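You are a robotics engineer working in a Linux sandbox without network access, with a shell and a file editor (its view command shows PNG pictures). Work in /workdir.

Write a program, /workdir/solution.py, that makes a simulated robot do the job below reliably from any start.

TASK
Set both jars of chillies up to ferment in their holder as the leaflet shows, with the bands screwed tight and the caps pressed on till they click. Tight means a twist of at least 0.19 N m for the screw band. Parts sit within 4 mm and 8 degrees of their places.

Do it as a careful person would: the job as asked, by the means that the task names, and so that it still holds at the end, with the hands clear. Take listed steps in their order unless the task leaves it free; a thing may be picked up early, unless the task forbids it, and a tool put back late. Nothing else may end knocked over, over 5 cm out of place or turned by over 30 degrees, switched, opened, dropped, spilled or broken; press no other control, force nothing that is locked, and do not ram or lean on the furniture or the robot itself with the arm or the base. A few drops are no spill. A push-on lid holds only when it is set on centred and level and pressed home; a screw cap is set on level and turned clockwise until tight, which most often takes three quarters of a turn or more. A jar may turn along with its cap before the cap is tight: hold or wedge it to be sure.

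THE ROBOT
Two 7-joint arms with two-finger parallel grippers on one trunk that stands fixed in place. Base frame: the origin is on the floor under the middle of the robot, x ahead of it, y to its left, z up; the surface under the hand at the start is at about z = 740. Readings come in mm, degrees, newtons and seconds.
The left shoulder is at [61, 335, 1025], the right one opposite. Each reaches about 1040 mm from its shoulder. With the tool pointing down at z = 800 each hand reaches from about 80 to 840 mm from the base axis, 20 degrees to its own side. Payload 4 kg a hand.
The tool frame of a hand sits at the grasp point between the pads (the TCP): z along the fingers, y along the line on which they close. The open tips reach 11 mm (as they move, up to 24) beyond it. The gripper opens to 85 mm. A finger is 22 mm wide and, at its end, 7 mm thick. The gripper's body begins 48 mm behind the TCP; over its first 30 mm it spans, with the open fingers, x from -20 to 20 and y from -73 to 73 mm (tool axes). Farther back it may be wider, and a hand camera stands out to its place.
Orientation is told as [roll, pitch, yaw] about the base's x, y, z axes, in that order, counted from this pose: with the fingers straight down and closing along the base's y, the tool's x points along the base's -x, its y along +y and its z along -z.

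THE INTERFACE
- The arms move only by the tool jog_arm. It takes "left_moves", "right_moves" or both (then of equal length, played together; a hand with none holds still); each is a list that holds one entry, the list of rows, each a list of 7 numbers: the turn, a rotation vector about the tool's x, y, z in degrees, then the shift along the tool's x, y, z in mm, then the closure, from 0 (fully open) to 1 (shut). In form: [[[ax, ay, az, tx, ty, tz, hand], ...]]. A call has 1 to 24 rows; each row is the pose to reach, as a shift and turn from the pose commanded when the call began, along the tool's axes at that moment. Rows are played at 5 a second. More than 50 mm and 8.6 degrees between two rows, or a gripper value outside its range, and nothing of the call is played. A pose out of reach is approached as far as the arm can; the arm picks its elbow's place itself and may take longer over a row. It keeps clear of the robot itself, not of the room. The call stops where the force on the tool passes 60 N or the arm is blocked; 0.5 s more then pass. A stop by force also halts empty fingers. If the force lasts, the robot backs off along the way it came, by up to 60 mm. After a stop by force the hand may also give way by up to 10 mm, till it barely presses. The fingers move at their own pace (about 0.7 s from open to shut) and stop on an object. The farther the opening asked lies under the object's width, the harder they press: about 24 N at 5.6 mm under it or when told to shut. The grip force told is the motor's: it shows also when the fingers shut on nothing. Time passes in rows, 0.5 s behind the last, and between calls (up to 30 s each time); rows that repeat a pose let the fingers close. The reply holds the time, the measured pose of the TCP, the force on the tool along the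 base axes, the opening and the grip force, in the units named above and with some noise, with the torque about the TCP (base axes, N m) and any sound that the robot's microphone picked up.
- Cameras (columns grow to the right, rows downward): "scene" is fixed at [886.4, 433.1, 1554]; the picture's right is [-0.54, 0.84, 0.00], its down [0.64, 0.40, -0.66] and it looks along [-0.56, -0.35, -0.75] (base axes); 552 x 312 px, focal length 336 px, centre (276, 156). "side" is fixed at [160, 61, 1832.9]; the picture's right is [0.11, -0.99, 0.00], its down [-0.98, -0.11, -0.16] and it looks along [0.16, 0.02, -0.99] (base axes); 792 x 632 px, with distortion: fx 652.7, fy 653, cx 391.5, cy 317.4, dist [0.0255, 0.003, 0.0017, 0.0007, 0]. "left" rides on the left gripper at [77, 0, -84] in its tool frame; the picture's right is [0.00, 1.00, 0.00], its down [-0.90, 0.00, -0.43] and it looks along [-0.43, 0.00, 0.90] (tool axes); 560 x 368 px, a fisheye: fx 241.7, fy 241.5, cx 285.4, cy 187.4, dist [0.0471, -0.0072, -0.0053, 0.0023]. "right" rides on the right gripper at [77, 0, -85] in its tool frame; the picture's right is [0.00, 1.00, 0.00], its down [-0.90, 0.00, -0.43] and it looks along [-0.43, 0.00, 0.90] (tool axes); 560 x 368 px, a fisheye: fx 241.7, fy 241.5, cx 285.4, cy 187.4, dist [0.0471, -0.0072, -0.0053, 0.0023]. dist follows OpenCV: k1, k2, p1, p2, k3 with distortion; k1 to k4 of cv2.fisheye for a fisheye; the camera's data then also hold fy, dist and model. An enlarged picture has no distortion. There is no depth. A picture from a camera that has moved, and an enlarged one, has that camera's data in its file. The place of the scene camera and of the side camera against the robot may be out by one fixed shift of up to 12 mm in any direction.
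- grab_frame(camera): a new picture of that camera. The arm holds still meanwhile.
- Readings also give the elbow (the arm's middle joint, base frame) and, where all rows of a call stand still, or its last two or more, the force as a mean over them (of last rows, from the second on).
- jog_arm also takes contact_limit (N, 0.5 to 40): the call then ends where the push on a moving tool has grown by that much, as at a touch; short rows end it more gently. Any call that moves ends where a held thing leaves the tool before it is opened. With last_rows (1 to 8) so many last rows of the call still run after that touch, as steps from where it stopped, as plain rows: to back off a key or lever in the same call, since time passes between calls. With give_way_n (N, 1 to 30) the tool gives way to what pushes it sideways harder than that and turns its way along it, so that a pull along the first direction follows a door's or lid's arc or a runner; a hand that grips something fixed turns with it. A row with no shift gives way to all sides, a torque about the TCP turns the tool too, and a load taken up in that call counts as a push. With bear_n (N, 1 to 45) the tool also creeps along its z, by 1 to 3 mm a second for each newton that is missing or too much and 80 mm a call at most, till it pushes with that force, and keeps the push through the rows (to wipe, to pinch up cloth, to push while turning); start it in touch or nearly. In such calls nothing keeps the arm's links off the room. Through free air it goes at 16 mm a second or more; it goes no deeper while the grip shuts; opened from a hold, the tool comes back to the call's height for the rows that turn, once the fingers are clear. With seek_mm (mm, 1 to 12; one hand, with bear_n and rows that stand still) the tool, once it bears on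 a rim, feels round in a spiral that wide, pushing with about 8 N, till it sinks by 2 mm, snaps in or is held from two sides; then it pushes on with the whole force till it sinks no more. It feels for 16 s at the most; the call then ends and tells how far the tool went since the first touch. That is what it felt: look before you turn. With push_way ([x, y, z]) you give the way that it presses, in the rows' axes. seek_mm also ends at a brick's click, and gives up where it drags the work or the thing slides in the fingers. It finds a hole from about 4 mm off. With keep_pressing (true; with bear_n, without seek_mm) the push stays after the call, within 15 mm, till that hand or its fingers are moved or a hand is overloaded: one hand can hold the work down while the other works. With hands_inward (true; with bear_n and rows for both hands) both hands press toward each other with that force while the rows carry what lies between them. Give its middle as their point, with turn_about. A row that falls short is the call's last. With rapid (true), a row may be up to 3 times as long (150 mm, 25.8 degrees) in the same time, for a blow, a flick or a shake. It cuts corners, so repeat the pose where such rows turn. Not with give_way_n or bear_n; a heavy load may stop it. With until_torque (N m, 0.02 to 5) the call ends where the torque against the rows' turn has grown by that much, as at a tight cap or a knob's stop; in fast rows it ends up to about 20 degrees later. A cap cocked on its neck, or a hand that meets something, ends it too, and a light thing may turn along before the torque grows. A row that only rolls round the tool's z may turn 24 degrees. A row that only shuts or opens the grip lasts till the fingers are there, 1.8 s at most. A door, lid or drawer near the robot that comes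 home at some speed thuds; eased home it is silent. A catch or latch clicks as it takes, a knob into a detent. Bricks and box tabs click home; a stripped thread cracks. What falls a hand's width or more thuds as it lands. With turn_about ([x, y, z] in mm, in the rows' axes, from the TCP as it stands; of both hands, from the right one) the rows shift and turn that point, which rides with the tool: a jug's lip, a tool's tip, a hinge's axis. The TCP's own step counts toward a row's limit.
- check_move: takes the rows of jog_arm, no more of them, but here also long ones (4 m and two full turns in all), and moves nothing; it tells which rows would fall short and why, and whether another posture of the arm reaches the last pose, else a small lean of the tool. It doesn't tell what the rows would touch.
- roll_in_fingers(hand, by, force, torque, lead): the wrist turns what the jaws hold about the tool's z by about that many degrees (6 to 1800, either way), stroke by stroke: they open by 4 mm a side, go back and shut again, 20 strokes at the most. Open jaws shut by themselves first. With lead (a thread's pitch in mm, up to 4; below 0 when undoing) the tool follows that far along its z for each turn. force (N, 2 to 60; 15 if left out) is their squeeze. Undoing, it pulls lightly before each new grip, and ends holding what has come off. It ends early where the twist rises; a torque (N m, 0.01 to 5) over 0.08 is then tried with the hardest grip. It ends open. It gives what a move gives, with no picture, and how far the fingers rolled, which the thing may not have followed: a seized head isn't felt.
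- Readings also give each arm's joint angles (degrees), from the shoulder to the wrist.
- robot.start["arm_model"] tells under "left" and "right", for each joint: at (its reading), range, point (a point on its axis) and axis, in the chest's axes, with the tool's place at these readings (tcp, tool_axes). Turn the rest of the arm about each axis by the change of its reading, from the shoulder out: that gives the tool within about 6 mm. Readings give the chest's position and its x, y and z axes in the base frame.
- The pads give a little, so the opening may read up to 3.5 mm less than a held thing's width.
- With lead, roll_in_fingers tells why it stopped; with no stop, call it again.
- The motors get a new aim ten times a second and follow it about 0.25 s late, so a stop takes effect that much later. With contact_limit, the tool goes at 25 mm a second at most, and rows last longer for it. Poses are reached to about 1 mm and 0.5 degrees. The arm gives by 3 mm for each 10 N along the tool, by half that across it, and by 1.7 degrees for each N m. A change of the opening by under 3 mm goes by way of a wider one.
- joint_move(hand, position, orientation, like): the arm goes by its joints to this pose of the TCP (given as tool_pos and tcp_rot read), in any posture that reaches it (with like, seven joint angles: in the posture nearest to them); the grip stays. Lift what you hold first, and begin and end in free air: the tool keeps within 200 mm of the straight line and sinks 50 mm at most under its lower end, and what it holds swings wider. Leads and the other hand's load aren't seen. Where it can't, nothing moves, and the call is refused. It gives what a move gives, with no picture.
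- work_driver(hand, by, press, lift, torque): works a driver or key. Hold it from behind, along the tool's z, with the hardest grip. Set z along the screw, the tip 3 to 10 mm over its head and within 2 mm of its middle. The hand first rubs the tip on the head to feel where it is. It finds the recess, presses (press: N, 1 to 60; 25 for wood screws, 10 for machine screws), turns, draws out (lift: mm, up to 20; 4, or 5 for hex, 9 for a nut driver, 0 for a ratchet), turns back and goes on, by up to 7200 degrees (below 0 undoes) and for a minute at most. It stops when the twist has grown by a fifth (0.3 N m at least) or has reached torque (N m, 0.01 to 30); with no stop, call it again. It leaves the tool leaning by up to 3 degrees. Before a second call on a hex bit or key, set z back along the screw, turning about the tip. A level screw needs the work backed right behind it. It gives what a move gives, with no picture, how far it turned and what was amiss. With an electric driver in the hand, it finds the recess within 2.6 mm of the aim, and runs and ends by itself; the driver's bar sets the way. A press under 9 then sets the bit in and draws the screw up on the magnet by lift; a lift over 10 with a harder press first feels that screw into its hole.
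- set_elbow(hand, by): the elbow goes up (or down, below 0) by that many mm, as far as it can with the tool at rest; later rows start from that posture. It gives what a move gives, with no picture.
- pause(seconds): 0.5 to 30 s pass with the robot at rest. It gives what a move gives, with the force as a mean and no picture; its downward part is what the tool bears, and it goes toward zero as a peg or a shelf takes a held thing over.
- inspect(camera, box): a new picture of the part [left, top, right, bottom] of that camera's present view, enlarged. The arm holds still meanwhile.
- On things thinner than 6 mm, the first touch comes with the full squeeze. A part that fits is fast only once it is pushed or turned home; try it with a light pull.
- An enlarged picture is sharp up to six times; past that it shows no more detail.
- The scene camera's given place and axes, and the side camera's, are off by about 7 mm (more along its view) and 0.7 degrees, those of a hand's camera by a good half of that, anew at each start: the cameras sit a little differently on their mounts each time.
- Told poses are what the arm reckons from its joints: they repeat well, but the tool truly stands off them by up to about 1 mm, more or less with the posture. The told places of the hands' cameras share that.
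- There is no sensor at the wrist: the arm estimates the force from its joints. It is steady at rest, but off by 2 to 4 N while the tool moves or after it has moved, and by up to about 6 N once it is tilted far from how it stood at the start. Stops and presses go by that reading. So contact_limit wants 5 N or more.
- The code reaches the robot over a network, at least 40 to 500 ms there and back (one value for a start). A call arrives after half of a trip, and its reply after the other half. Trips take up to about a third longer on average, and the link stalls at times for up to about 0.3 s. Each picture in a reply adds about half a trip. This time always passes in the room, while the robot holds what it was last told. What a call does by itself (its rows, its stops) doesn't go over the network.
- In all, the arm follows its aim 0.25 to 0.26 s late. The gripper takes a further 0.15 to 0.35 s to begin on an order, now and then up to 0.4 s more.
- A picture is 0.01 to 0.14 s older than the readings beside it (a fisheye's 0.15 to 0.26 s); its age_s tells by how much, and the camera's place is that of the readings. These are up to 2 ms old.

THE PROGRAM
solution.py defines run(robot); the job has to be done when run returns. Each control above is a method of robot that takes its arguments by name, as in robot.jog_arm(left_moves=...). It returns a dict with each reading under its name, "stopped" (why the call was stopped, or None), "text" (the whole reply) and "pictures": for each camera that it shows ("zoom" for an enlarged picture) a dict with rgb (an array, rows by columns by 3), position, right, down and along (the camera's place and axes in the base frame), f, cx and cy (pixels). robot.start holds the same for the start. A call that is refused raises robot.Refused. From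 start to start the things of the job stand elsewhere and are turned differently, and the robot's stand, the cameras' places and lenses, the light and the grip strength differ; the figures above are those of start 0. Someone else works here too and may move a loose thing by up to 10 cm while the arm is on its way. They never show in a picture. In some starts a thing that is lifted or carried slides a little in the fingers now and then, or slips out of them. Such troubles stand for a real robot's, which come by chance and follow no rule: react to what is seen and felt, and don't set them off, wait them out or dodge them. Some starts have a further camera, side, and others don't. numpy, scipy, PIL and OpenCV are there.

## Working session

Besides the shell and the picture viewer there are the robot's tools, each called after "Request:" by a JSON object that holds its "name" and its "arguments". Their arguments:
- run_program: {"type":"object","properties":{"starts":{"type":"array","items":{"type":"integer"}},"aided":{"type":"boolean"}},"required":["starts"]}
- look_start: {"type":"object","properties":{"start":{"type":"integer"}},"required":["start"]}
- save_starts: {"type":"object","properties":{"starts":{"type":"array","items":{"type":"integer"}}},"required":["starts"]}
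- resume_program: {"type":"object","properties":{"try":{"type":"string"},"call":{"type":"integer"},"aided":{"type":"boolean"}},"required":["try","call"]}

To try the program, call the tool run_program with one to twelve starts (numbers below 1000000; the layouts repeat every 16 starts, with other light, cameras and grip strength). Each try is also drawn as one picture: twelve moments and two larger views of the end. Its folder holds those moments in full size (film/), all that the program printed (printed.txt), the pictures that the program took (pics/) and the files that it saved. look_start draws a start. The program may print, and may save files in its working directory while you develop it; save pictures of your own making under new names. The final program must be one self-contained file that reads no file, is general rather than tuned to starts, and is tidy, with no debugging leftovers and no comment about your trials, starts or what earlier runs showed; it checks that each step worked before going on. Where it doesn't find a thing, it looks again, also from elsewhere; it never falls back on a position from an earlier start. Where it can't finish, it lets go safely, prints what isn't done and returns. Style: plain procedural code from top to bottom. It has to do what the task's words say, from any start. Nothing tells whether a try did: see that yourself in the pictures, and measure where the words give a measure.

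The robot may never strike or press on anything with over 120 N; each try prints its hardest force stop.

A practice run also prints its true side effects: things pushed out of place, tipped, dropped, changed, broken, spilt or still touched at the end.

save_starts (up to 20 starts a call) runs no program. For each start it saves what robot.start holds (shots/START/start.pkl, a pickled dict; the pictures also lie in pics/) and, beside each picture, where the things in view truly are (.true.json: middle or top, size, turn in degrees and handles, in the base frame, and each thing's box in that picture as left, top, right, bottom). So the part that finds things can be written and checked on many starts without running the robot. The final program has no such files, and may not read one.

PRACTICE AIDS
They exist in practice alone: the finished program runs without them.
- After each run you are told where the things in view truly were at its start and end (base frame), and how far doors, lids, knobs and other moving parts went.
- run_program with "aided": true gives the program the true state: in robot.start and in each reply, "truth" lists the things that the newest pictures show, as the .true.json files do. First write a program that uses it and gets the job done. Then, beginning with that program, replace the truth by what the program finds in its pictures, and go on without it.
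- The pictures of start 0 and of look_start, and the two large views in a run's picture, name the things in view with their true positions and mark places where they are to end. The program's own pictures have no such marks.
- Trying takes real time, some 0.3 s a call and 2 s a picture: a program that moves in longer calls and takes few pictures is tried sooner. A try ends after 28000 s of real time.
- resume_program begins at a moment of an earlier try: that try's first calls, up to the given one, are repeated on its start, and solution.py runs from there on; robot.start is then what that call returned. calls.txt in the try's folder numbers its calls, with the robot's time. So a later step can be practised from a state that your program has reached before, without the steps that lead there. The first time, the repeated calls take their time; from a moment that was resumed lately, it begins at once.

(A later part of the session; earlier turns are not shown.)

```bash
cd /workdir && cat dev/a_head.py dev/b_vis.py | tail -n +421; cat dev/c_arm.py
```

```text
def regions(mask, grid):
    """The contours (x, y) of a mask's regions, largest first."""
    contours = cv2.findContours(mask.astype(np.uint8), cv2.RETR_EXTERNAL, cv2.CHAIN_APPROX_NONE)[0]
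    return [grid[c[:, 0, 1], c[:, 0, 0], :2].astype(np.float32) for c in sorted(contours, key=cv2.contourArea)[::-1]]


def on_holder(holder, points):
    """Points given from the middle of the holder's top, in the base frame."""
    return np.asarray(points, float) @ turn(holder[2] * UP).T + [holder[0], holder[1], HOLDER_Z]


def off_holder(holder, points, margin):
    return (np.abs((points - on_holder(holder, [0, 0, 0])) @ turn(holder[2] * UP))[..., :2] - HOLDER_HALF).max(-1) > margin


def fit_holder(pics, holder, reach, mount_free=False):
    """Fits the holder to edges within reach (pixels), and if asked the camera's mounting error too.

    Returns that error, the holder's (x, y, yaw), and the share of its visible outline that lies on edges.
    """
    along, curves = np.linspace(-.93, .93, 30)[:, None], []
    for side in (-1, 1):
        rim, tangents = circle(POCKET_RADIUS, 0, 48)
        curves.append((rim + [0, side * POCKET_OFFSET, 0], tangents))
        for out, way, (a, b) in ((0, 90, HOLDER_HALF), (90, 0, HOLDER_HALF[::-1])):
            curves.append((side * a * heading(out) + along * b * heading(way), heading(way) + 0 * along))
    points, tangents = np.vstack([c[0] for c in curves]), np.vstack([c[1] for c in curves])
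    stiffness = np.r_[2, 2, 2, 20, 20, 20] * (1 if mount_free else 1e3)
    x = np.r_[np.zeros(6), holder]
    for near in [r for r in (24, 16, 10, 6, 3, 2) if r <= reach]:
        found = [find_edges(remounted(pic, x), on_holder(x[6:], points), tangents @ turn(x[8] * UP).T,
                            pic['image'], None, near) for pic in pics]

        def gaps(x):
            return np.concatenate([((project(remounted(pic, x), on_holder(x[6:], points)) - edges) * normal).sum(1)
                                   for pic, (edges, normal, _) in zip(pics, found)])

        def cost(x):
            r = weights * gaps(x) / scale
            return np.r_[np.sign(r) * scale * np.sqrt(np.log1p(r * r)), x[:6] * stiffness]

        weights, scale = np.concatenate([f[2] for f in found]), max(1, near / 3)
        x = least_squares(cost, x).x
    shown = np.concatenate([unmasked(remounted(pic, x), on_holder(x[6:], points)) for pic in pics])
    return x[:6], x[6:], np.mean((np.abs(gaps(x)) < 1.5) & (weights > .3)) / max(shown.mean(), .3)


def seek_holder(pic):
    """The (x, y, yaw) of the holder, a white block of known size, wherever it is in the picture; None if nowhere."""
    grid, window = plan_grid(pic['eye'], (450, 450), 3), plan_grid((0, 0), (129, 129), 3)
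    plane, shown = (from_above(pic, image, grid, HOLDER_Z) for image in (pic['image'].min(2), 1.0))
    plane += (1 - shown) * plane.sum() / shown.sum()
    fits = []
    for yaw in range(-45, 46, 5):
        inside, near = (~off_holder([0, 0, yaw], window, margin) for margin in (0, 12))
        response = cv2.filter2D(plane, -1, inside / inside.sum() - (near & ~inside) / (near & ~inside).sum())
        fits += [fit_holder([pic], [x, y, yaw], 24) for x, y, _ in peaks(response, grid, True)[:3]]
    _, holder, quality = max(fits, key=lambda found: found[2])
    return holder if quality > .7 else None


def shared_view(pics, colour, grid):
    """Where every picture that covers a place of the board's level shows this colour."""
    seen = np.array([from_above(pic, 1.0, grid, BOARD_Z - 1) > .99 for pic in pics])
    shows = np.array([from_above(pic, layer(pic, colour), grid, BOARD_Z - 1) > .5 for pic in pics])
    return seen.any(0) & (shows | ~seen).all(0), (shows & seen).any(0)


def find_board(pics, grid):
    """The blue board's four edges, each as its outward normal (x, y) and its offset."""
    blue = cv2.morphologyEx(np.uint8(shared_view(pics, 'blue', grid)[1]), cv2.MORPH_OPEN, disc(7))
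    contour = regions(cv2.morphologyEx(blue, cv2.MORPH_CLOSE, disc(7)), grid)[0]
    corners, edges = cv2.boxPoints(cv2.minAreaRect(contour)), []
    for a, b in zip(corners, np.roll(corners, 1, 0)):
        normal = unit((a + b) / 2 - corners.mean(0))
        dx, dy, x, y = cv2.fitLine(contour[(a - contour) @ normal < 15], cv2.DIST_L1, 0, .01, .01)[:, 0]
        normal = np.array([dy, -dx]) * np.sign(np.dot([dy, -dx], normal))
        edges.append([*normal, normal @ [x, y] + 1])
    return np.array(edges, float)


def find_leaflet(pics, grid, holder):
    """The standing leaflet's foot: the way it faces from the holder, its offset that way, and its two ends."""
    pale = shared_view(pics, 'pale', grid)[0] & (grid[..., 0] > holder[0] + HOLDER_HALF[0] + 20)
    pale = cv2.morphologyEx(cv2.morphologyEx(np.uint8(pale), cv2.MORPH_OPEN, disc(5)), cv2.MORPH_CLOSE, disc(9))
    sheets = [contour for contour in regions(pale, grid) if cv2.contourArea(contour) > 8000]
    if not sheets:
        return None
    contour = min(sheets, key=lambda c: np.linalg.norm(c - holder[:2], axis=1).min())
    depths = {way: contour @ heading(way)[:2] for way in range(-45, 46)}
    lines = [(way, depths[way].min() + d) for way in depths for d in range(2, 60, 2)]
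    way, foot = max(lines, key=lambda line: (np.abs(depths[line[0]] - line[1]) < 3).sum())
    along = contour[np.abs(depths[way] - foot) < 6] @ heading(way + 90)[:2]
    return dict(way=way, foot=foot - 2, ends=(along.min() - 15, along.max() + 15))


def find_fixtures(pics, grid, world):
    """Points (x, y, z, wanted clearance) on the low white things around, and on the leaflet."""
    front, leaflet = world['board'][np.argmin(world['board'][:, 0])], world['leaflet']
    pale = shared_view(pics, 'pale', grid)[0] & open_ground(world, grid) & off_holder(world['holder'], grid, 14)
    pale &= grid[..., :2] @ front[:2] < front[2]
    for part in world['loose']:
        pale &= beside(grid, part, 12)
    pale = cv2.morphologyEx(np.uint8(pale), cv2.MORPH_OPEN, disc(5))
    fixtures = [with_margin(grid[::2, ::2][pale[::2, ::2] > 0] + (BOARD_Z + 17) * UP, 5)]
    if leaflet:
        s, z = (a.reshape(-1, 1) for a in np.mgrid[leaflet['ends'][0]:leaflet['ends'][1] + 5:10, 0:271:10])
        wall = s * heading(leaflet['way'] + 90) + (leaflet['foot'] + .33 * z) * heading(leaflet['way'])
        fixtures.append(with_margin(wall + (TABLE_Z + z) * UP, 16))
    return np.vstack(fixtures)


def with_margin(points, margin):
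    return np.c_[points, np.full(len(points), margin)]


def red_side(pic, holder):
    """From -1 to 1: whether the labels on the holder's front put the red jar on the right or the left."""
    y, z = np.meshgrid(np.arange(35, 76, 2), np.arange(-20, -9, 2))
    votes = 0
    for side in (-1, 1):
        uv = project(pic, on_holder(holder, np.dstack([0 * y - HOLDER_HALF[0], side * y, z])))
        votes += side * (sample(layer(pic, 'red'), uv) - sample(layer(pic, 'green'), uv)).mean() / 2
    return votes


# ---------------------------------------------------------------- the arms
# A hand's pose is (x, y, z, yaw, lean): fingers down, turned by yaw, then tipped by the rotation vector lean.

DOWN = np.diag([-1.0, 1.0, -1.0])
WRIST_LENGTH, WRIST_NEAR, WRIST_REACH, YAW_RANGE = 309.5, 280.0, 715.0, 158.0
CAMERA_SIDE, CAMERA_BACK = 77.0, 84.5
EASY_POSTURE = [-20, 12, 0, 90, 0, 78, 0]


def pose_of(pos, yaw, lean=(0, 0, 0)):
    return np.r_[pos, yaw, lean].astype(float)


def frame_of(pose):
    return turn(pose[4:]) @ turn(pose[3] * UP) @ DOWN


def shifted(pose, shift):
    return np.r_[pose[:3] + shift, pose[3:]]


def pose_from(pos, frame, near_yaw):
    lean = lean_to(-frame[:, 2])
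    yaw = bearing((turn(lean).T @ frame @ DOWN)[:, 0])
    return pose_of(pos, yaw + 360 * round((near_yaw - yaw) / 360), lean)


def easy_yaw(arm, pos):
    """The yaw at which the last joint is in the middle of its range."""
    return bearing(pos - arm['shoulder']) - 180


def possible_yaw(arm, pos, yaw):
    easy = easy_yaw(arm, pos)
    return easy + np.clip((yaw - easy + 180) % 360 - 180, -YAW_RANGE, YAW_RANGE)


def span(arm, points):
    return np.linalg.norm((points - arm['shoulder'])[..., :2], axis=-1)


def wrist_offset(arm, pose):
    return pose[:3] - WRIST_LENGTH * frame_of(pose)[:, 2] - arm['shoulder']


def within_reach(arm, pose):
    """The pose, drawn towards the shoulder on its level as far as the arm's length needs."""
    offset = wrist_offset(arm, pose)
    excess = np.hypot(*offset[:2]) - np.sqrt(WRIST_REACH ** 2 - offset[2] ** 2)
    return shifted(pose, -max(excess, 0) * heading(bearing(offset)))


def fingertip(width):
    """How far the fingertips reach beyond the TCP at this opening."""
    return np.sqrt(55 ** 2 - (width / 2 - 7) ** 2) - 31.1


def note(arm, reply, near_yaw):
    side = arm['side']
    frame = Rotation.from_euler('xyz', reply[side + '_tcp_rot'], degrees=True).as_matrix() @ DOWN
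    arm.update(pose=pose_from(reply[side + '_tool_pos'], frame, near_yaw),
               width=reply[side + '_gripper_width'], joints=reply[side + '_joint angles'])


def new_arm(robot, side):
    start, camera = robot.start, robot.start['pictures'][side]
    pos = np.array(start[side + '_tool_pos'], float)
    arm = dict(robot=robot, side=side, sign=1 if side == 'left' else -1, camera=camera, opening=85, held=None,
               mount=np.zeros(6), white=np.full(3, 200.0), parked=False, adrift=False, clicked=False)
    arm['shoulder'] = np.array([61.0, 335.0 * arm['sign'], 1025.0])
    last_joint = start[side + '_joint angles'][6] * np.sign(start['arm_model'][side]['axis'][6][2])
    note(arm, start, easy_yaw(arm, pos) + last_joint)
    frame = frame_of(arm['pose'])
    arm.update(goal=arm['pose'], grasp=arm['pose'], eye=(camera['position'] - pos) @ frame,
               view=np.array([camera['right'], camera['down'], camera['along']]) @ frame)
    return arm


def path(start, waypoints, step=45, swing=8.3):
    """Poses through the waypoints in even steps, pausing for one step at each corner."""
    poses = []
    for end in waypoints:
        change = end - start
        n = max(np.linalg.norm(change[:3]) / step, (abs(change[3]) + np.linalg.norm(change[4:])) / swing)
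        if n > 1e-3:
            poses += poses[-1:] + list(np.linspace(start, end, int(np.ceil(n)) + 1)[1:])
        start = end
    return poses or [start]


def rows_for(arm, poses):
    frame = frame_of(arm['goal'])
    rows = [[*Rotation.from_matrix(frame.T @ frame_of(pose)).as_rotvec(degrees=True),
             *((pose - arm['goal'])[:3] @ frame), 1 - arm['opening'] / 85] for pose in poses]
    return {arm['side'] + '_moves': [np.array(rows).tolist()]}


def reachable(arm, waypoints):
    poses = path(arm['goal'], waypoints)
    poses = [poses[int(i)] for i in np.linspace(0, len(poses) - 1, min(24, len(poses)))]
    return 'every row is in reach' in arm['robot'].check_move(**rows_for(arm, poses))['text']


def move(arm, *waypoints, step=45, swing=8.3, hold=0, rough=False, **options):
    """Goes through the waypoints and returns the last reply; only a rough move may fall short of them.

    Options are those of jog_arm.
    """
    poses = path(arm['goal'], waypoints, step, swing)
    poses += poses[-1:] * hold
    arm['parked'] = False
    while poses:
        batch, poses, before = poses[:24], poses[24:], arm['goal']
        reply = arm['robot'].jog_arm(**rows_for(arm, batch), **options)
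        arm['goal'] = batch[-1]
        note(arm, reply, (before[3] + batch[-1][3]) / 2)
        error, stopped = arm['pose'] - arm['goal'], reply['stopped'] or ''
        arm['clicked'] |= 'snap' in reply['text']
        if stopped or 'bear_n' in options or np.linalg.norm(error[:3]) > 3:
            arm.update(goal=arm['pose'], adrift=True)
        elif np.linalg.norm((arm['goal'] - before)[:3]) > 20 and not poses:
            arm.update(goal=arm['goal'] + (1 if arm['adrift'] else .3) * error, adrift=False)
        if arm['held'] and arm['width'] < SHAPES[arm['held']['kind']]['grip'][0] - 7:
            kind, arm['held'] = arm['held']['kind'], None
            raise Elsewhere(f'the {kind} slipped out of the fingers')
        if 'left the tool' in stopped:
            return move(arm, *waypoints, step=step, swing=swing, hold=hold, rough=rough, **options)
        if stopped and not options:
            raise Mishap(f"the {arm['side']} arm {stopped}")
        fell_short = 'out of reach' in reply['text'] and np.linalg.norm(error[:3]) > 4 and 'bear_n' not in options
        if fell_short and not rough:
            raise Mishap(f"the {arm['side']} arm fell short")
        if stopped or fell_short:
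            break
    return reply


def raised(arm, pose, level):
    """The pose lifted to this level, if it is lower."""
    return within_reach(arm, shifted(pose, max(level - pose[2], 0) * UP))


def set_fingers(arm, opening):
    arm['opening'] = min(opening, 85)
    move(arm, hold=1)


def carried(arm, pose=None):
    """The held part in the base frame, with the hand as it stands or at the given pose."""
    pose, held = arm['pose'] if pose is None else pose, arm['held']
    return dict(held, pos=pose[:3] + frame_of(pose) @ held['pos'], axis=frame_of(pose) @ held['axis'])


def in_hand(arm, part):
    frame = frame_of(arm['pose'])
    return dict(part, pos=(part['pos'] - arm['pose'][:3]) @ frame, axis=part['axis'] @ frame)


def snapshot(arm, point, half):
    """An enlarged picture from the hand of what lies within half (mm) of the point, with the fingers masked."""
    camera, pos, frame = arm['camera'], arm['pose'][:3], frame_of(arm['pose'])
    ray = arm['view'] @ ((point - pos) @ frame - arm['eye'])
    centre = [camera['cx'], camera['cy']] + unit(ray[:2]) * camera['f'] * np.radians(angle_between(UP, ray)) * 1.01
    span, size = max(camera['f'] * np.arctan(half / np.linalg.norm(ray)), 48), np.array(camera['rgb'].shape[1::-1])
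    centre = np.clip(centre, 20, size - 20)
    box = np.r_[np.maximum(centre - span, 0), np.minimum(centre + span, size)].astype(int).tolist()
    raw = arm['robot'].inspect(camera=arm['side'], box=box)['pictures']['zoom']
    pic = remounted(prepare(raw, arm['white']), arm['mount'])
    inner, tip = arm['width'] / 2 - 1, fingertip(arm['width'])
    for side in (-1, 1):
        for half_width, thickness, end in ((12, 16, tip + 1), (20, 40, tip - 30)):
            corners = [[x, side * y, z] for x in (-half_width, half_width) for y in (inner, inner + thickness)
                       for z in (end, -60)]
            hide(pic, corners @ frame.T + pos)
    return pic


def view_pose(arm, point, yaw, length, slant):
    """A pose from which the camera sees the point at this length, so many degrees off the vertical."""
    yaw, slant = possible_yaw(arm, point, yaw), np.radians(slant)
    shift = (CAMERA_SIDE - length * np.sin(slant)) * heading(yaw) + (length * np.cos(slant) - CAMERA_BACK) * UP
    return within_reach(arm, pose_of(point + shift, yaw))


# ---------------------------------------------------------------- keeping clear

def stacked(world):
    return [part for stack in world['stacks'] for part in stack['parts']]


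def obstacles(world, but=None):
    """Points (x, y, z, wanted clearance) on everything that stands around, but for one part."""
    parts = [part for part in world['loose'] if not (but and overlap(part, but))] + stacked(world)
    holder = on_holder(world['holder'], plan_grid((0, 0), HOLDER_HALF, 5).reshape(-1, 3))
    return np.vstack([world['fixtures'], with_margin(holder, 5)] + [with_margin(surface(part), 7) for part in parts])


def room(cloud, pose, opening, width, load=None):
    """The hand's least distance from the points, as a share of the clearance that each wants.

    The fingers sweep from the opening to the width; load holds the points of a held part in the tool frame.
    """
    x, y, z = ((cloud[:, :3] - pose[:3]) @ frame_of(pose)).T
    y, tip, outer = np.abs(y), fingertip(width), opening / 2
    blocks = [(np.abs(x) - 11, width / 2 - y, y - outer - 7, z - tip),
              (np.abs(x) - 9, width / 2 - y, y - outer - 13, z - tip + 7),
              (np.abs(x) - 16, y - outer - 24, z - tip + 36),
              (np.abs(x) - 20, y - 73, z + 45),
              (np.hypot(x, y) - 48, z + 72),
              (np.abs(x - 60) - 42, y - 28, z + 66)]
    if load is not None:
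        blocks.append((load[:, 0].min() - x, x - load[:, 0].max(), y - load[:, 1].max(), z - load[:, 2].max()))
    return (np.min([np.max(block, 0) for block in blocks], 0) / cloud[:, 3]).min()


def wrist_fits(arm, world, pose):
    """Whether the wrist is at a possible length from the shoulder, and not far out past either end of the board."""
    offset, ends = wrist_offset(arm, pose), world['board'][np.abs(world['board'][:, 1]) > .7]
    beyond = (ends[:, :2] @ (arm['shoulder'] + offset)[:2] - ends[:, 2]).max()
    return WRIST_NEAR < np.linalg.norm(offset) < WRIST_REACH + 10 and beyond < 170


def route(arm, world, pose):
    """Waypoints up, across and down to the pose, on the lowest level where hand and load are clear."""
    start, cloud = arm['goal'], obstacles(world) + [0, 0, 0, 12]
    load = surface(arm['held']) if arm['held'] else None
    width = arm['width'] if arm['held'] else max(arm['width'], arm['opening'])
    for z in max(start[2], pose[2]) + np.arange(0, 260, 13):
        a, b = raised(arm, start, z), raised(arm, pose, z)
        if z > 1080 or all(room(cloud, between, width, 0, load) > 1 for between in path(a, [b], 20, 12)):
            break
    return [a, b, pose]


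def travel(arm, world, pose):
    move(arm, *route(arm, world, pose), step=35 if arm['held'] else 45, hold=2)


def wound_up(arm):
    """Whether the elbow has wandered so far round that the shoulder may come to its end."""
    return abs(arm['joints'][2]) > 60


def park(arm):
    if not arm['parked']:
        place, goal = np.array([430.0, 470 * arm['sign'], 1080]), arm['goal']
        easy = easy_yaw(arm, place)
        move(arm, raised(arm, goal, 1040), pose_of(place, np.clip(goal[3], easy - 120, easy + 120)), rough=True)
        if wound_up(arm):
            reply = arm['robot'].joint_move(hand=arm['side'], position=place.tolist(), like=EASY_POSTURE,
                                            orientation=[0, 0, float((easy + 180) % 360 - 180)])
            note(arm, reply, easy)
            arm.update(goal=arm['pose'], adrift=True)
        arm['parked'] = True


def make_way(arms, arm):
    for other in arms:
        if other is not arm or wound_up(arm):
            park(other)
```

```bash
cd /workdir && head -330 dev/d_task.py
```

```text
# ---------------------------------------------------------------- looking round

# Views of the board from either end: ahead of its middle, towards the hand's side, and the camera's side.
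SURVEYS = [[(0, 100, 1), (0, 300, 1)], [(-90, 330, -1), (90, 150, -1)], [(70, 380, 1), (-70, 30, -1)]]


def high_views(arm):
    places = ((450, 100), (500, -80), (450, 280), (330, 60))
    return [pose_of([x, y * arm['sign'], 1100], -180 + 90 * arm['sign']) for x, y in places]


def find_holder(arm, poses):
    """Seeks the holder from one pose of the hand after another."""
    for pose in poses:
        move(arm, within_reach(arm, pose), step=30, hold=2, rough=True)
        pic = snapshot(arm, np.r_[pose[0] + 50, pose[1], HOLDER_Z], 400)
        if arm['held']:
            hide(pic, surface(carried(arm)))
        holder = seek_holder(pic)
        if holder is not None:
            return holder
    raise Mishap('the holder is not to be seen')


def calibrate(arm, world):
    """Takes the camera's mounting error and its white from views of the holder."""
    views = [(-90, 330, 20), (-90, 225, 20), (-180, 225, 20), (-270, 225, 20), (-270, 330, 20)]
    centre, pics = on_holder(world['holder'], [0, 0, 0]), {}
    for view in sorted(views, key=lambda v: -arm['sign'] * possible_yaw(arm, centre, v[0])):
        pose = view_pose(arm, centre, *view)
        move(arm, pose if pics else raised(arm, pose, arm['goal'][2]), pose, hold=2, rough=True)
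        pics[view] = snapshot(arm, centre, 125)
    mount, holder, quality = fit_holder(list(pics.values()), world['holder'], 24, mount_free=True)
    if quality < .4:
        raise Mishap("the holder's edges do not show")
    patch = on_holder(holder, circle(15, 0, 20)[0])[None]
    white = np.mean([np.median(sample(pic['image'], project(remounted(pic, mount), patch))[0], 0)
                     for pic in pics.values()], 0)
    arm.update(mount=mount, white=200 * white / white[1])
    world['holder'] = holder


def read_labels(arm, world):
    """The two stacks to be built, each with its side of the holder and its jar."""
    front = on_holder(world['holder'], [-HOLDER_HALF[0], 0, -15])
    for length, slant in ((290, 28), (330, 38), (270, 20)):
        travel(arm, world, view_pose(arm, front, 0, length, slant))
        votes = red_side(snapshot(arm, front, 110), world['holder'])
        if abs(votes) > .1:
            side = np.sign(votes)
            return [dict(side=side * sign, jar=jar, parts=[], undone=[], clicked=False)
                    for sign, jar in ((1, 'red jar'), (-1, 'green jar'))]
    raise Mishap("the holder's labels cannot be read")


def still_loose(world):
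    """How many parts of each kind are not yet in place."""
    placed = [part['kind'] for part in stacked(world)]
    counts = {'red jar': 1, 'green jar': 1, **dict.fromkeys(ON_EACH_JAR, 2)}
    return {kind: n - placed.count(kind) for kind, n in counts.items() if n > placed.count(kind)}


def of_kind(parts, kind):
    return [part for part in parts if part['kind'] == kind]


def lacking(world, kind):
    return len(of_kind(world['loose'], kind)) < still_loose(world)[kind]


def forget(world, part):
    world['loose'] = [other for other in world['loose'] if not overlap(other, part)]


def remember(world, part):
    """Lists a part as loose. If that makes one too many, a near one was moved here or the least clear is not real."""
    forget(world, part)
    world['loose'].append(part)
    world['fixtures'] = world['fixtures'][beside(world['fixtures'], part, 6) | (world['fixtures'][:, 3] > 5)]
    same = of_kind(world['loose'], part['kind'])
    if len(same) > still_loose(world)[part['kind']]:
        forget(world, min(same, key=lambda other: other['score'] - (0 < distance(other, part) < 120)))


def is_news(world, part, certainty):
    """Whether a fit is this sure, and no part that is known to be there explains it."""
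    rivals = [other for other in world['loose'] if overlap(other, part)]
    return (part['score'] > certainty * SURE_SCORES[part['kind']]
            and all(part['score'] > other['score'] and part['kind'] != other['kind'] for other in rivals))


def measure(arm, world, guess):
    """An enlarged picture of the place where a part should be, and the part's best fit in it."""
    kind, grid = guess['kind'], plan_grid(middle(guess), (45, 45), 1.5)
    pic = snapshot(arm, middle(guess), 26 + height(kind) / 2 + radius(kind) / 2)
    if not off_holder(world['holder'], guess['pos'], -10):
        return pic, fit([pic], guess, 4)
    found = [fit_on_ground(pic, world, guess)] + detect(pic, world, kind, grid)
    if kind == 'cup' and best_of(found)['score'] < .85:
        found += detect(pic, world, kind, grid, lying=True)
    return pic, best_of(found)


def look_round(arm, world, point, half):
    """Seeks parts around a point that are not known to be there, and makes sure of each in an enlarged picture."""
    pic, grid = snapshot(arm, point, 400), plan_grid(point, half, 2)
    guesses = [guess for kind in still_loose(world) for guess in detect(pic, world, kind, grid)]
    if 'cup' in still_loose(world) and lacking(world, 'cup'):
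        guesses += detect(pic, world, 'cup', grid, lying=True)
    for guess in sorted(guesses, key=lambda guess: -guess['score']):
        if is_news(world, guess, .8 if lacking(world, guess['kind']) else 1.15):
            seen = measure(arm, world, guess)[1]
            if is_news(world, seen, 1):
                remember(world, seen)


def go_to_view(arm, world, view):
    """Takes the camera high over the board; returns the point that it looks at."""
    ahead, aside, camera_side = view
    point = on_holder(world['holder'], [ahead - 50, arm['sign'] * aside, -25])
    if arm['goal'][2] < 1000:
        move(arm, raised(arm, arm['goal'], 1000), rough=True)
    arm['opening'] = 85
    move(arm, view_pose(arm, point, -90 * arm['sign'] * camera_side, 420, 13), hold=2, rough=True)
    return point


def survey(arms, world, kinds):
    """Looks over the board, from one viewpoint after another, till all parts of these kinds are found."""
    for views in SURVEYS:
        for arm in sorted(arms, key=lambda arm: arm['parked']):
            for view in views:
                if not any(lacking(world, kind) for kind in kinds):
                    return
                make_way(arms, arm)
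                look_round(arm, world, go_to_view(arm, world, view), (320, 230))


def get_bearings(arms):
    """Calibrates both cameras, and finds the holder, the board, the leaflet and the parts."""
    make_way(arms, arms[0])
    holder, pics = find_holder(arms[0], high_views(arms[0])), []
    world = dict(holder=holder, fixtures=np.empty((0, 4)), loose=[], stacks=[], failed=[])
    for arm in arms:
        make_way(arms, arm)
        calibrate(arm, world)
        world['stacks'] = world['stacks'] or read_labels(arm, world)
        pics += [snapshot(arm, go_to_view(arm, world, view), 400) for view in SURVEYS[0]]
    grid = plan_grid(world['holder'], (360, 560), 2)
    world.update(board=find_board(pics, grid), leaflet=find_leaflet(pics, grid, world['holder']))
    survey(arms, world, still_loose(world))
    world['fixtures'] = find_fixtures(pics, grid, world)
    return world


# ---------------------------------------------------------------- taking a part

def grasp_options(arm, part):
    """Poses (cost, pose) that put the pads on either side of the part, whatever stands in the way."""
    (width, level), slope = SHAPES[part['kind']]['grip'], tilt(part)
    if slope > 60:
        holds = [(share * height(part['kind']), sink) for sink in (8, 4) for share in (.8, .62)]
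        pitches = {pitch: .04 * pitch for pitch in (40, 50, 60, 75, 90)}
    else:
        holds, pitches = [(level, 0), (level, -3)], {0: 0, 10: 1.5, 20: 3}
        pitches.update({pitch: .04 * pitch for pitch in (slope / 2, slope) if slope > 5})
    for spin in bearing(part['axis']) * (slope > 5) + np.arange(0, 360, 90 if slope > 60 else 15):
        for pitch in {sign * p for p in pitches for sign in (-1, 1)}:
            frame = turn(lean_to(part['axis'])) @ turn(spin * UP) @ DOWN @ turn([0, pitch, 0])
            for rank, (level, sink) in enumerate(holds):
                pos = part['pos'] + level * part['axis'] - (fingertip(width) - sink) * frame[:, 2]
                pose = pose_from(pos, frame, easy_yaw(arm, pos))
                lean, twist = np.linalg.norm(pose[4:]), abs(pose[3] - easy_yaw(arm, pos))
                if lean < 52 and twist < YAW_RANGE:
                    yield .6 * rank + pitches[abs(pitch)] + .01 * lean + .002 * abs(pose[3] - arm['goal'][3]), pose


def backed_off(pose, part, gap):
    """The grasp drawn back along the fingers till their tips are this far from the part."""
    along = frame_of(pose)[:, 2]
    depth = ((surface(part) - pose[:3]) @ along).min()
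    return shifted(pose, (depth - gap - fingertip(SHAPES[part['kind']]['grip'][0])) * along)


def hover_pose(arm, pose, part):
    return raised(arm, backed_off(pose, part, 45), 858)


def plan_grasp(arm, world, part):
    """The best grasp that is clear and in reach, and the opening for it; None if there is none."""
    width, cloud = SHAPES[part['kind']]['grip'][0], obstacles(world, but=part)
    floor = plan_grid(middle(part), (100, 100), 4).reshape(-1, 3)
    floor[:, 2] = ground(world['board'] + [0, 0, 2], floor)
    cloud = np.vstack([cloud[np.hypot(*(cloud[:, :2] - part['pos'][:2]).T) < 260], with_margin(floor, 1.5)])
    options = []
    for cost, pose in grasp_options(arm, part):
        if wrist_fits(arm, world, shifted(pose, 10 * UP)):
            cost += sum(2 for other in world['failed'] if np.abs(pose - other).max() < 20)
            for extra, penalty in ((18, 0), (8, 1)):
                share = min(room(cloud, pose, width + extra, width), 1)
                if share > .1:
                    options.append((cost + penalty + 6 * (1 - share), pose, width + extra))
    refused = []
    for _, pose, opening in sorted(options, key=lambda option: option[0]):
        if len(refused) < 14 and all(np.abs(pose - other)[3:].max() > 4 for other in refused):
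            if reachable(arm, route(arm, world, hover_pose(arm, pose, part)) + [pose]):
                return pose, opening
            refused.append(pose)
    return None


def grounded(world, part):
    """A part that stands flat on the ground, with its height and axis made exact."""
    if tilt(part) < 4 and abs(hover_gap(world['board'], part)) < 4:
        part = dict(part, axis=UP)
        return dict(part, pos=part['pos'] - hover_gap(world['board'], part) * UP)
    return part


def look_closely(arm, world, part):
    """Notes what stands around a part now, and returns a picture of the part and its pose in it."""
    pic, seen = measure(arm, world, part)
    forget(world, part)
    there = seen['score'] > GOOD_SCORE and (distance(seen, part) < 12 or is_news(world, seen, 1))
    if there:
        seen = fit([pic], seen, 1.3, (30, 3, 10))
        remember(world, dict(seen, score=1))
    look_round(arm, world, middle(part), (140, 140))
    if not there:
        raise Elsewhere(f"the {part['kind']} is not where it was")
    return pic, seen


def flipped(part):
    return dict(part, pos=top(part), axis=-part['axis'])


def closed_end(arm, world, bell):
    """The way a lying bell's closed end points: its open end shows dark."""
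    brightness = []
    for guess in (bell, flipped(bell)):
        travel(arm, world, view_pose(arm, guess['pos'], bearing(guess['axis']), 220, 27))
        pic = snapshot(arm, middle(guess), 45)
        guess = fit([pic], slide(pic, guess, 6), 3, (30, 3, 5))
        end, side = (circle(2.5, 0, 12)[0] @ turn(lean_to(guess['axis'])).T + centre
                     for centre in (guess['pos'] + 3 * UP, middle(guess) + 8 * UP))
        values = sample(pic['image'][..., 0], project(pic, np.array([end, side]))).mean(1)
        brightness.append(values[0] / max(values[1], .01))
    return bell['axis'] * (1 if brightness[0] < brightness[1] else -1)


def approach(arm, world, part):
    """Hovers over a part till it is measured from where it will be taken; returns the picture, part and grasp."""
    pic, way = None, None
    for looks in range(4):
        if part['kind'] == 'bell' and tilt(part) > 60:
            way = closed_end(arm, world, part) if way is None else way
            part = part if part['axis'] @ way > 0 else flipped(part)
        grasp = plan_grasp(arm, world, grounded(world, part))
        if grasp:
            arm.update(grasp=grasp[0], opening=min(grasp[1], 85))
            hover = hover_pose(arm, grasp[0], part)
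        elif pic:
            break
        else:
            hover = view_pose(arm, top(part), arm['goal'][3], 220, 22)
        arrived = pic and np.abs(hover - arm['goal']).max() < 12
        if not arrived:
            travel(arm, world, hover)
        if arrived or looks == 3:
            return pic, part, grasp[0]
        pic, part = look_closely(arm, world, part)
    raise Mishap(f"no clear grasp of the {part['kind']} was found")


def take(arm, world, part):
    kind = part['kind']
    first_pic, part, grasp = approach(arm, world, part)
    planned = grounded(world, part)
    move(arm, backed_off(grasp, part, 12), step=25, hold=2)
    pic = snapshot(arm, middle(part), 20 + height(kind) / 2 + radius(kind) / 2)
    part = grounded(world, fit([first_pic, pic], part, 2, (30, 3, 10)))
    if fit([pic], part, 1.3)['edges'] < .3:
        raise Elsewhere(f'the {kind} has been moved')
    level = SHAPES[kind]['grip'][1]
    grasp = shifted(grasp, part['pos'] - planned['pos'] + level * (part['axis'] - planned['axis']))
    move(arm, backed_off(grasp, part, 8), grasp, step=5, contact_limit=8)
    if np.linalg.norm((arm['pose'] - grasp)[:3]) > 3:
        raise Mishap(f'the fingers met something beside the {kind}')
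    opening = arm['opening']
    set_fingers(arm, 0)
    if abs(arm['width'] + .7 - SHAPES[kind]['grip'][0]) > 3.5:
        set_fingers(arm, opening)
        raise Mishap(f'the fingers did not close on the {kind}')
    held = in_hand(arm, part)
    arm['held'] = dict(held, pos=held['pos'] - [0, (held['pos'] + level * held['axis'])[1], 0])
    forget(world, part)
    move(arm, shifted(arm['goal'], 30 * UP), step=15)


# ---------------------------------------------------------------- putting it in place

# The parts that are let down loose into a mouth, and how far off its middle they may stay.
LET_DOWN, PLAY = ('weight', 'bell'), 1.5


def pocket(world, stack):
    return on_holder(world['holder'], [0, stack['side'] * POCKET_OFFSET, POCKET_FLOOR_Z - HOLDER_Z])


def seated(kind, place, level):
    return dict(kind=kind, pos=np.r_[place[:2], level], axis=UP)


def stack_top(stack):
    return max([HOLDER_Z] + [top(part)[2] for part in stack['parts']])


def measure_held(arm):
    """Looks at how the part lies in the fingers, where it may have slid or tipped."""
    part, frame = carried(arm), frame_of(arm['pose'])
    pic = snapshot(arm, middle(part), 20 + height(part['kind']) / 2 + radius(part['kind']) / 2)
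    pads = part['pos'] + SHAPES[part['kind']]['grip'][1] * part['axis']
    best = fit([pic], part, 2, (10, 3, 1.5))
    for slid, tipped in [(s, t) for t in (0, -8, 8, -16, 16) for s in (0, 4, 8)] * int(best['edges'] < .75):
        tip = turn(tipped * frame[:, 1])
        guess = dict(part, pos=pads + tip @ (part['pos'] - pads) - slid * UP, axis=tip @ part['axis'])
        guess = fit([pic], slide(pic, guess, 4.5), 3, (10, 10, 10))
        best = guess if guess['edges'] > best['edges'] + .05 else best
```

```bash
cd /workdir && tail -n +331 dev/d_task.py
```

```text
    if best['edges'] > .5:
        arm['held'] = in_hand(arm, best)


def holder_stayed(arm, world, stack):
    """Fits the holder anew, seen past the held part. If it has been shifted, it is sought and the stacks follow."""
    before = world['holder']
    pic = snapshot(arm, on_holder(before, [0, stack['side'] * 30, 0]), 130)
    for part in [carried(arm)] + stacked(world):
        hide(pic, surface(part))
    _, holder, quality = fit_holder([pic], before, 10)
    if quality < .85:
        holder = find_holder(arm, [arm['goal'], shifted(arm['goal'], [-40, 0, 110])] + high_views(arm))
    world['holder'] = holder
    if np.abs(holder - before).max() < 3:
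        return True
    for each in world['stacks']:
        each['parts'] = [seated(part['kind'], pocket(world, each), part['pos'][2]) for part in each['parts']]
    return False


def sight_target(arm, world, stack):
    """The middle (x, y) of what is to take the held part; None if the holder has been shifted."""
    below = {'band': 'lid', 'cup': 'lid', 'bell': 'cup', 'cap': 'cup'}.get(arm['held']['kind'])
    if below:
        part = of_kind(stack['parts'], below)[0]
        pic = snapshot(arm, top(part), 40)
        hide(pic, surface(carried(arm)))
        seen = fit([pic], dict(part, kind='grommet') if below == 'lid' else part, 3, (30, .5, 1))
        if seen['score'] > GOOD_SCORE:
            return top(seen)[:2]
    if not holder_stayed(arm, world, stack):
        return None
    return top(part)[:2] if below == 'cup' else pocket(world, stack)[:2]


def free_spots(world):
    """Spots all over the board, and how far each is from the nearest thing."""
    spots = plan_grid(world['holder'], (200, 360), 10).reshape(-1, 3) + BOARD_Z * UP
    spots = spots[(spots[:, :2] @ world['board'][:, :2].T - world['board'][:, 2]).max(1) < -35]
    return spots, cKDTree(obstacles(world)[:, :2]).query(spots[:, :2])[0]


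def spot_by_pocket(arm, world, stack):
    """A spot on the near side of the pocket, such that a jar on its way there and on is over little but the board."""
    things, spots = cKDTree(obstacles(world)[:, :2]), free_spots(world)[0]
    spots, cost = spots[spots[:, 0] < world['holder'][0] + 20], 0
    for end, weight in ((carried(arm)['pos'], .03), (pocket(world, stack), .3)):
        over_things = things.query(np.linspace(end, spots, 20)[..., :2])[0] < radius(stack['jar']) + 5
        cost += np.hypot(*(spots - end)[:, :2].T) * (weight + over_things.mean(0))
    cost += 1000 * ((things.query(spots[:, :2])[0] < radius(stack['jar']) + 12) | (span(arm, spots) > 660))
    return spots[np.argmin(cost + 1000 * (np.hypot(*(spots - pocket(world, stack))[:, :2].T) > 130))]


def bring_near(arm, world, stack):
    """Takes the held part to where the camera sees past it to its place; a jar goes low and round the other parts."""
    near = pocket(world, stack) - [38, 0, 0]
    if arm['held']['kind'] == stack['jar']:
        near = spot_by_pocket(arm, world, stack)
        travel(arm, world, within_reach(arm, pose_of([near[0], near[1], arm['goal'][2]], -180)))
    view = pose_of([near[0], near[1], 0], -180)
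    lowest = min(surface(carried(arm, view))[:, 2].min(), -fingertip(arm['width']))
    travel(arm, world, within_reach(arm, shifted(view, (stack_top(stack) + 38 - lowest) * UP)))


def upright_pose(arm, foot, yaw):
    """The hand's pose that stands the held part upright with its foot here."""
    pose = pose_of([0, 0, 0], yaw)
    pose[4:] = -lean_to(carried(arm, pose)['axis'])
    return shifted(pose, foot - carried(arm, pose)['pos'])


def placing_yaw(arm, world, foot):
    """A yaw at which the hand, leaning as the held part needs, is clear and in reach."""
    if np.linalg.norm(upright_pose(arm, foot, 0)[4:]) < 10:
        return arm['goal'][3]
    cloud, easy, options = obstacles(world), easy_yaw(arm, foot), []
    for yaw in easy + np.arange(-180, 181, 20):
        pose = upright_pose(arm, foot + 8 * UP, yaw)
        share = min(room(cloud, pose, arm['width'] + 14, arm['width']), 1)
        if share > .2 and wrist_fits(arm, world, pose):
            stretch = abs(np.linalg.norm(wrist_offset(arm, pose)) - 520)
            options.append((stretch + .5 * abs(yaw - easy) - 400 * share, pose))
    for _, pose in sorted(options, key=lambda option: option[0]):
        if reachable(arm, route(arm, world, pose) + [shifted(pose, -25 * UP)]):
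            return pose[3]
    raise Mishap(f"the {arm['held']['kind']} cannot be turned upright")


def release_height(arm, stack, yaw):
    """How low the held part's foot is to go: to its seat, or till the fingers near the mouth it drops into."""
    kind = arm['held']['kind']
    seat = POCKET_FLOOR_Z + SHAPES[kind]['seat']
    if kind not in LET_DOWN:
        return seat
    pose = upright_pose(arm, np.zeros(3), yaw)
    lowest = min((pose[:3] + frame_of(pose) @ [x, 0, fingertip(arm['width'])])[2] for x in (-11, 11))
    return max(seat, stack_top(stack) + (-6 if kind == 'weight' else 3) - lowest)


def lower(arm, level):
    """Lowers the held part till its foot is at this level or it touches."""
    for limit in (6, 7):
        reply = move(arm, shifted(arm['goal'], (level - carried(arm)['pos'][2]) * UP), step=3, contact_limit=limit)
        if not reply['stopped'] or carried(arm)['pos'][2] - level < 5:
            break


def pushing(arm, force, inwards=0.0):
    """Options of a move that presses down; aimed inwards, it makes up for the arm's bending outwards."""
    way = unit(-UP - inwards * heading(bearing(arm['pose'][:3] - arm['shoulder'])))
    return dict(bear_n=force, push_way=(way @ frame_of(arm['goal'])).tolist())


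def press_till_click(arm, forces):
    for force in forces:
        move(arm, hold=3, **pushing(arm, force, .2))
        if arm['clicked']:
            return True
    return False


def let_go(arm):
    kind, arm['held'] = arm['held']['kind'], None
    set_fingers(arm, SHAPES[kind]['grip'][0] + (5 if kind == 'weight' else 14))
    move(arm, shifted(arm['goal'], 35 * UP), step=12)


def insert(arm, stack, foot, yaw):
    """Lowers the held part onto the stack; True, with the part let go, if it went to its seat."""
    kind = arm['held']['kind']
    move(arm, upright_pose(arm, foot + 5 * UP, yaw), step=15)
    level, leeway = release_height(arm, stack, yaw), 8 if kind == stack['jar'] else 2.5
    arm['clicked'] = False
    lower(arm, level if kind in LET_DOWN else level - 3)
    if kind == 'cap':
        stack['clicked'] = press_till_click(arm, (10, 19))
    elif kind not in LET_DOWN:
        for options in (dict(hold=9), dict(hold=2, seek_mm=3)):
            if carried(arm)['pos'][2] > level + leeway:
                move(arm, **options, **pushing(arm, 12))
    if kind == 'cap' or carried(arm)['pos'][2] < level + leeway:
        let_go(arm)
        return True
    move(arm, shifted(arm['goal'], 25 * UP), step=12)
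    return False


def put(arm, world, stack):
    """Puts the held part onto the stack and lets go; returns where it should be now."""
    kind = arm['held']['kind']
    for nudge in ((0, 0), (0, 0), (0, 0), (1, 0), (-1, 0), (0, 1), (0, -1)):
        bring_near(arm, world, stack)
        measure_held(arm)
        target = sight_target(arm, world, stack)
        if target is None:
            continue
        foot = np.r_[target + nudge, stack_top(stack)]
        yaw = placing_yaw(arm, world, foot)
        travel(arm, world, upright_pose(arm, foot + 25 * UP, yaw))
        try:
            if not insert(arm, stack, foot, yaw):
                continue
        except Elsewhere as trouble:
            print(f"{stack['jar']}: {trouble}, right over its place")
            move(arm, shifted(arm['goal'], 35 * UP), step=12)
        return seated(kind, foot, POCKET_FLOOR_Z + SHAPES[kind]['seat'])
    raise Mishap(f'the {kind} does not go into its place')


def set_down(arm, world, near):
    """Stands the held part on the free spot of the board that is nearest to a place."""
    spots, space = free_spots(world)
    crowding, stretch = np.maximum(85 - space, 0), np.maximum(span(arm, spots) - 630, 0)
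    foot = spots[np.argmin(np.hypot(*(spots - near)[:, :2].T) + 20 * (crowding + stretch))]
    yaw = placing_yaw(arm, world, foot + 10 * UP)
    travel(arm, world, upright_pose(arm, foot + 25 * UP, yaw))
    measure_held(arm)
    move(arm, upright_pose(arm, foot + 10 * UP, yaw), step=10)
    lower(arm, BOARD_Z - 3)
    remember(world, dict(carried(arm), score=1))
    let_go(arm)


def put_back(arm, world):
    """Lays the held part down where and as it was taken."""
    travel(arm, world, shifted(arm['grasp'], 25 * UP))
    move(arm, arm['grasp'], step=3, contact_limit=6)
    remember(world, dict(carried(arm), score=1))
    let_go(arm)


def look_at_placed(arm, world, part):
    """The best fit of a part that was just put in place; if it does not show, it is sought from other sides."""
    best = dict(part, score=0)
    for yaw, slant in ((arm['goal'][3], 22), (-100, 28), (-260, 28)):
        travel(arm, world, view_pose(arm, top(part), yaw, 185 if part['kind'] == 'weight' else 165, slant))
        pic = snapshot(arm, middle(part), 22 + height(part['kind']) / 2 + radius(part['kind']) / 2)
        jar = 'jar' in part['kind']
        guesses = [fit([pic], part, 3, (30, .1, .2) if jar else (30, 3, 4))]
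        if guesses[0]['score'] < .6 and not jar:
            guesses += [fit([pic], slide(pic, dict(part, pos=part['pos'] + z * UP), 9), 4) for z in (0, 5, 10)]
        best = best_of([best] + guesses)
        if best['score'] > GOOD_SCORE:
            break
    return best


def sits_right(part, meant):
    shift = part['pos'] - meant['pos']
    return np.hypot(*shift[:2]) < 4 and abs(shift[2]) < 3.5 and tilt(part) < 7


# ---------------------------------------------------------------- bands and caps

BAND_SCREWED_DOWN = 89.5
# The push (N) on the band's top and the twist (N m) that ends the turn, try by try; 0.19 N m count as tight.
TIGHTENINGS = [(32, .3), (38, .35), (38, .3), (42, .27), (42, .25), (42, .25)]


def roll(arm, by, swing=15, **options):
    return move(arm, arm['goal'] + pose_of([0, 0, 0], by), swing=swing, **options)


def screw_down(arm, band, strokes):
    """Turns the band by its side, in strokes of 255 degrees; two bring it nearly to its seat."""
    width, level = SHAPES['band']['grip']
    yaw, arm['opening'] = easy_yaw(arm, band['pos']) + 127, width + 16
    for stroke in range(strokes):
        foot = np.r_[band['pos'][:2], max(band['pos'][2] - 2.9 * stroke, POCKET_FLOOR_Z + BAND_SCREWED_DOWN)]
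        grasp = pose_of(foot + (level + fingertip(width)) * UP, yaw)
        move(arm, shifted(np.r_[grasp[:3], arm['goal'][3], 0, 0, 0], 25 * UP), step=20)
        roll(arm, yaw - arm['goal'][3])
        move(arm, grasp, step=8, hold=1)
        set_fingers(arm, 0)
        if abs(arm['width'] - width) > 4:
            set_fingers(arm, width + 16)
            raise Mishap('the fingers did not close on the band')
        roll(arm, -255, swing=11, bear_n=8)
        set_fingers(arm, width + 16)
    move(arm, shifted(arm['goal'], 35 * UP), step=12)


def touch_top(arm, point, opening, yaw, pitch=0):
    """Sets the fingertips onto a point from above; with the hand pitched, only their lower edge."""
    arm['opening'] = opening
    pose = pose_of(point, yaw, pitch * heading(yaw + 90))
    pose = shifted(pose, frame_of(pose) @ [11 * np.sign(pitch), 0, -fingertip(opening)])
    move(arm, shifted(np.r_[pose[:3], arm['goal'][3:]], 30 * UP), shifted(pose, 30 * UP), hold=2)
    move(arm, shifted(pose, 8 * UP), step=10)
    move(arm, shifted(pose, -4 * UP), step=3, contact_limit=6)


def lift_off(arm, inwards):
    move(arm, hold=2, **pushing(arm, 3, inwards))
    move(arm, shifted(arm['goal'], 35 * UP), step=10)


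def tighten(arm, band):
    """Turns the band by its top, pressing so hard that the jar is wedged on the pocket's floor.

    Returns True when the twist has ended the turn twice running, or more often if the band has hardly turned.
    """
    stops, turned = 0, 0
    for force, twist in TIGHTENINGS:
        by = max(95 - turned, 30)
        yaw = easy_yaw(arm, band['pos']) + by / 2
        touch_top(arm, top(band), 36, yaw)
        move(arm, hold=3, **pushing(arm, force, .4))
        reply = roll(arm, -by, swing=4, until_torque=twist, **pushing(arm, force, .4))
        turned += yaw - arm['pose'][3]
        lift_off(arm, .4)
        stops = stops + 1 if 'torque' in (reply['stopped'] or '') else 0
        if stops >= (2 if turned > 50 else 4):
            return True
    return False


def draw_to_middle(arm, part, meant):
    """Draws a weight or a bell to the middle of the mouth that it lies in, with the fingertips pressed onto it."""
    shift = (meant['pos'] - part['pos']) * [1, 1, 0]
    if part['kind'] == 'bell':
        touch_top(arm, top(part) + shift / 2, 0, -180, pitch=30)
    else:
        touch_top(arm, top(part), 0, arm['goal'][3])
    move(arm, hold=2, **pushing(arm, 6))
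    move(arm, shifted(arm['goal'], shift), step=1, hold=2, **pushing(arm, 6))
    lift_off(arm, 0)


def press_home(arm, cap):
    arm['clicked'] = False
    touch_top(arm, top(cap), 10, arm['goal'][3])
    clicked = press_till_click(arm, (20, 32))
    lift_off(arm, .2)
    return clicked


# ---------------------------------------------------------------- the job

def ranked_arms(arms, part, place):
    """The arms that reach the part, first the one that has least to stretch to it and to its place."""
    able = [arm for arm in arms if span(arm, part['pos']) < 700] or arms
    return sorted(able, key=lambda arm: max(span(arm, part['pos']), span(arm, place), 520) + 20 * arm['parked'])


def fetch_and_put(arms, arm, world, stack, part):
    """One try at bringing a loose part onto the stack."""
    kind, place = part['kind'], pocket(world, stack)
    take(arm, world, part)
    if span(arm, place) > 680:
        set_down(arm, world, place)
        raise Elsewhere(f'the {kind} is handed over by way of the board')
    meant = put(arm, world, stack)
    seen = look_at_placed(arm, world, meant)
    if seen['score'] < GOOD_SCORE:
        survey(arms, world, [kind])
        make_way(arms, arm)
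        if not lacking(world, kind):
            raise Mishap(f'the {kind} fell beside its place')
        stack['undone'].append(f'the {kind} could not be seen in its place')
        seen = meant
    elif kind == 'cap' and not stack['clicked'] and tilt(seen) < 10:
        stack['clicked'] = press_home(arm, seen)
        seen = look_at_placed(arm, world, meant)
    elif kind in LET_DOWN:
        for _ in range(3):
            if distance(seen, meant) > PLAY and top(seen)[2] < stack_top(stack):
                draw_to_middle(arm, seen, meant)
                seen = look_at_placed(arm, world, meant)
    if not sits_right(seen, meant):
        if kind not in LET_DOWN or top(seen)[2] > stack_top(stack) + 3:
            remember(world, dict(seen, score=1))
            raise Mishap(f'the {kind} sits askew')
        stack['undone'].append(f'the {kind} lies off the middle')
    stack['parts'].append(seated(kind, seen['pos'], meant['pos'][2]))


def recover(arm, world):
    """Gets the hand free after a mishap; what it holds is stood on the board or, failing that, put back."""
    try:
        move(arm, raised(arm, arm['goal'], min(arm['goal'][2] + 40, 1000)), step=15, rough=True)
        if arm['held']:
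            set_down(arm, world, arm['pose'][:3])
    except (Mishap, arm['robot'].Refused) as trouble:
        print(f'While getting clear: {trouble}')
        if arm['held']:
            put_back(arm, world)


def add_part(arms, world, stack, kind):
    """Brings the next part onto a stack, trying again after a mishap; returns the arm that did it, or None."""
    world['failed'] = []
    for _ in range(12):
        arm = min(arms, key=lambda arm: arm['parked'])
        try:
            survey(arms, world, [kind])
            parts = sorted(of_kind(world['loose'], kind), key=lambda part: -stack['side'] * part['pos'][1])
            parts = [part for part in parts if part['pos'][2] > BOARD_Z + 10 and tilt(part) < 60] or parts
            choices = [(arm, part) for part in parts for arm in ranked_arms(arms, part, pocket(world, stack))]
            if not choices:
                return None
            arm, part = choices[len(world['failed']) // 2 % len(choices)]
            make_way(arms, arm)
            fetch_and_put(arms, arm, world, stack, part)
            return arm
        except (Mishap, arm['robot'].Refused) as trouble:
            print(f"{stack['jar']}: {trouble}")
            if not isinstance(trouble, Elsewhere):
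                world['failed'].append(arm['grasp'])
            recover(arm, world)
    return None


def close_band(arm, world, stack):
    """Screws the stack's band down and tight; True if it is."""
    band = stack['parts'][-1]
    meant = seated('band', band['pos'], POCKET_FLOOR_Z + BAND_SCREWED_DOWN)
    for strokes in (2, 1, 1):
        try:
            screw_down(arm, band, strokes)
            seen = look_at_placed(arm, world, meant)
            band = dict(seen, axis=UP) if seen['score'] > GOOD_SCORE else meant
            if sits_right(seen, meant) and tighten(arm, band):
                stack['parts'][-1] = seated('band', band['pos'], meant['pos'][2])
                return True
        except (Mishap, arm['robot'].Refused) as trouble:
            print(f"{stack['jar']}: {trouble}")
            recover(arm, world)
    return False


def assemble(arms, world):
    """Works through the leaflet's steps, each for both jars; returns what is left undone."""
    stacks = sorted(world['stacks'], key=lambda stack: stack['side'])
    for step in ['jar'] + ON_EACH_JAR:
        for stack in list(stacks):
            arm = add_part(arms, world, stack, stack['jar'] if step == 'jar' else step)
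            if arm is None:
                stack['undone'].append(f'the {step} and all after it are not in place')
                stacks = [other for other in stacks if other is not stack]
            elif step == 'band' and not close_band(arm, world, stack):
                stack['undone'].append('the band may not be tight')
            elif step == 'cap' and not stack['clicked']:
                stack['undone'].append('the cap was not heard to click')
        stacks.reverse()
    return [f"{stack['jar']}: {what}" for stack in world['stacks'] for what in stack['undone']]


def run(robot):
    arms = [new_arm(robot, 'left'), new_arm(robot, 'right')]
    try:
        undone = assemble(arms, get_bearings(arms))
    except (Mishap, robot.Refused) as trouble:
        undone = [f'the jars are not set up: {trouble}']
    for arm in arms:
        try:
            park(arm)
        except (Mishap, robot.Refused) as trouble:
            print(f'While getting clear: {trouble}')
    print('Not done: ' + '; '.join(undone) if undone else 'Both jars are set up.')
```

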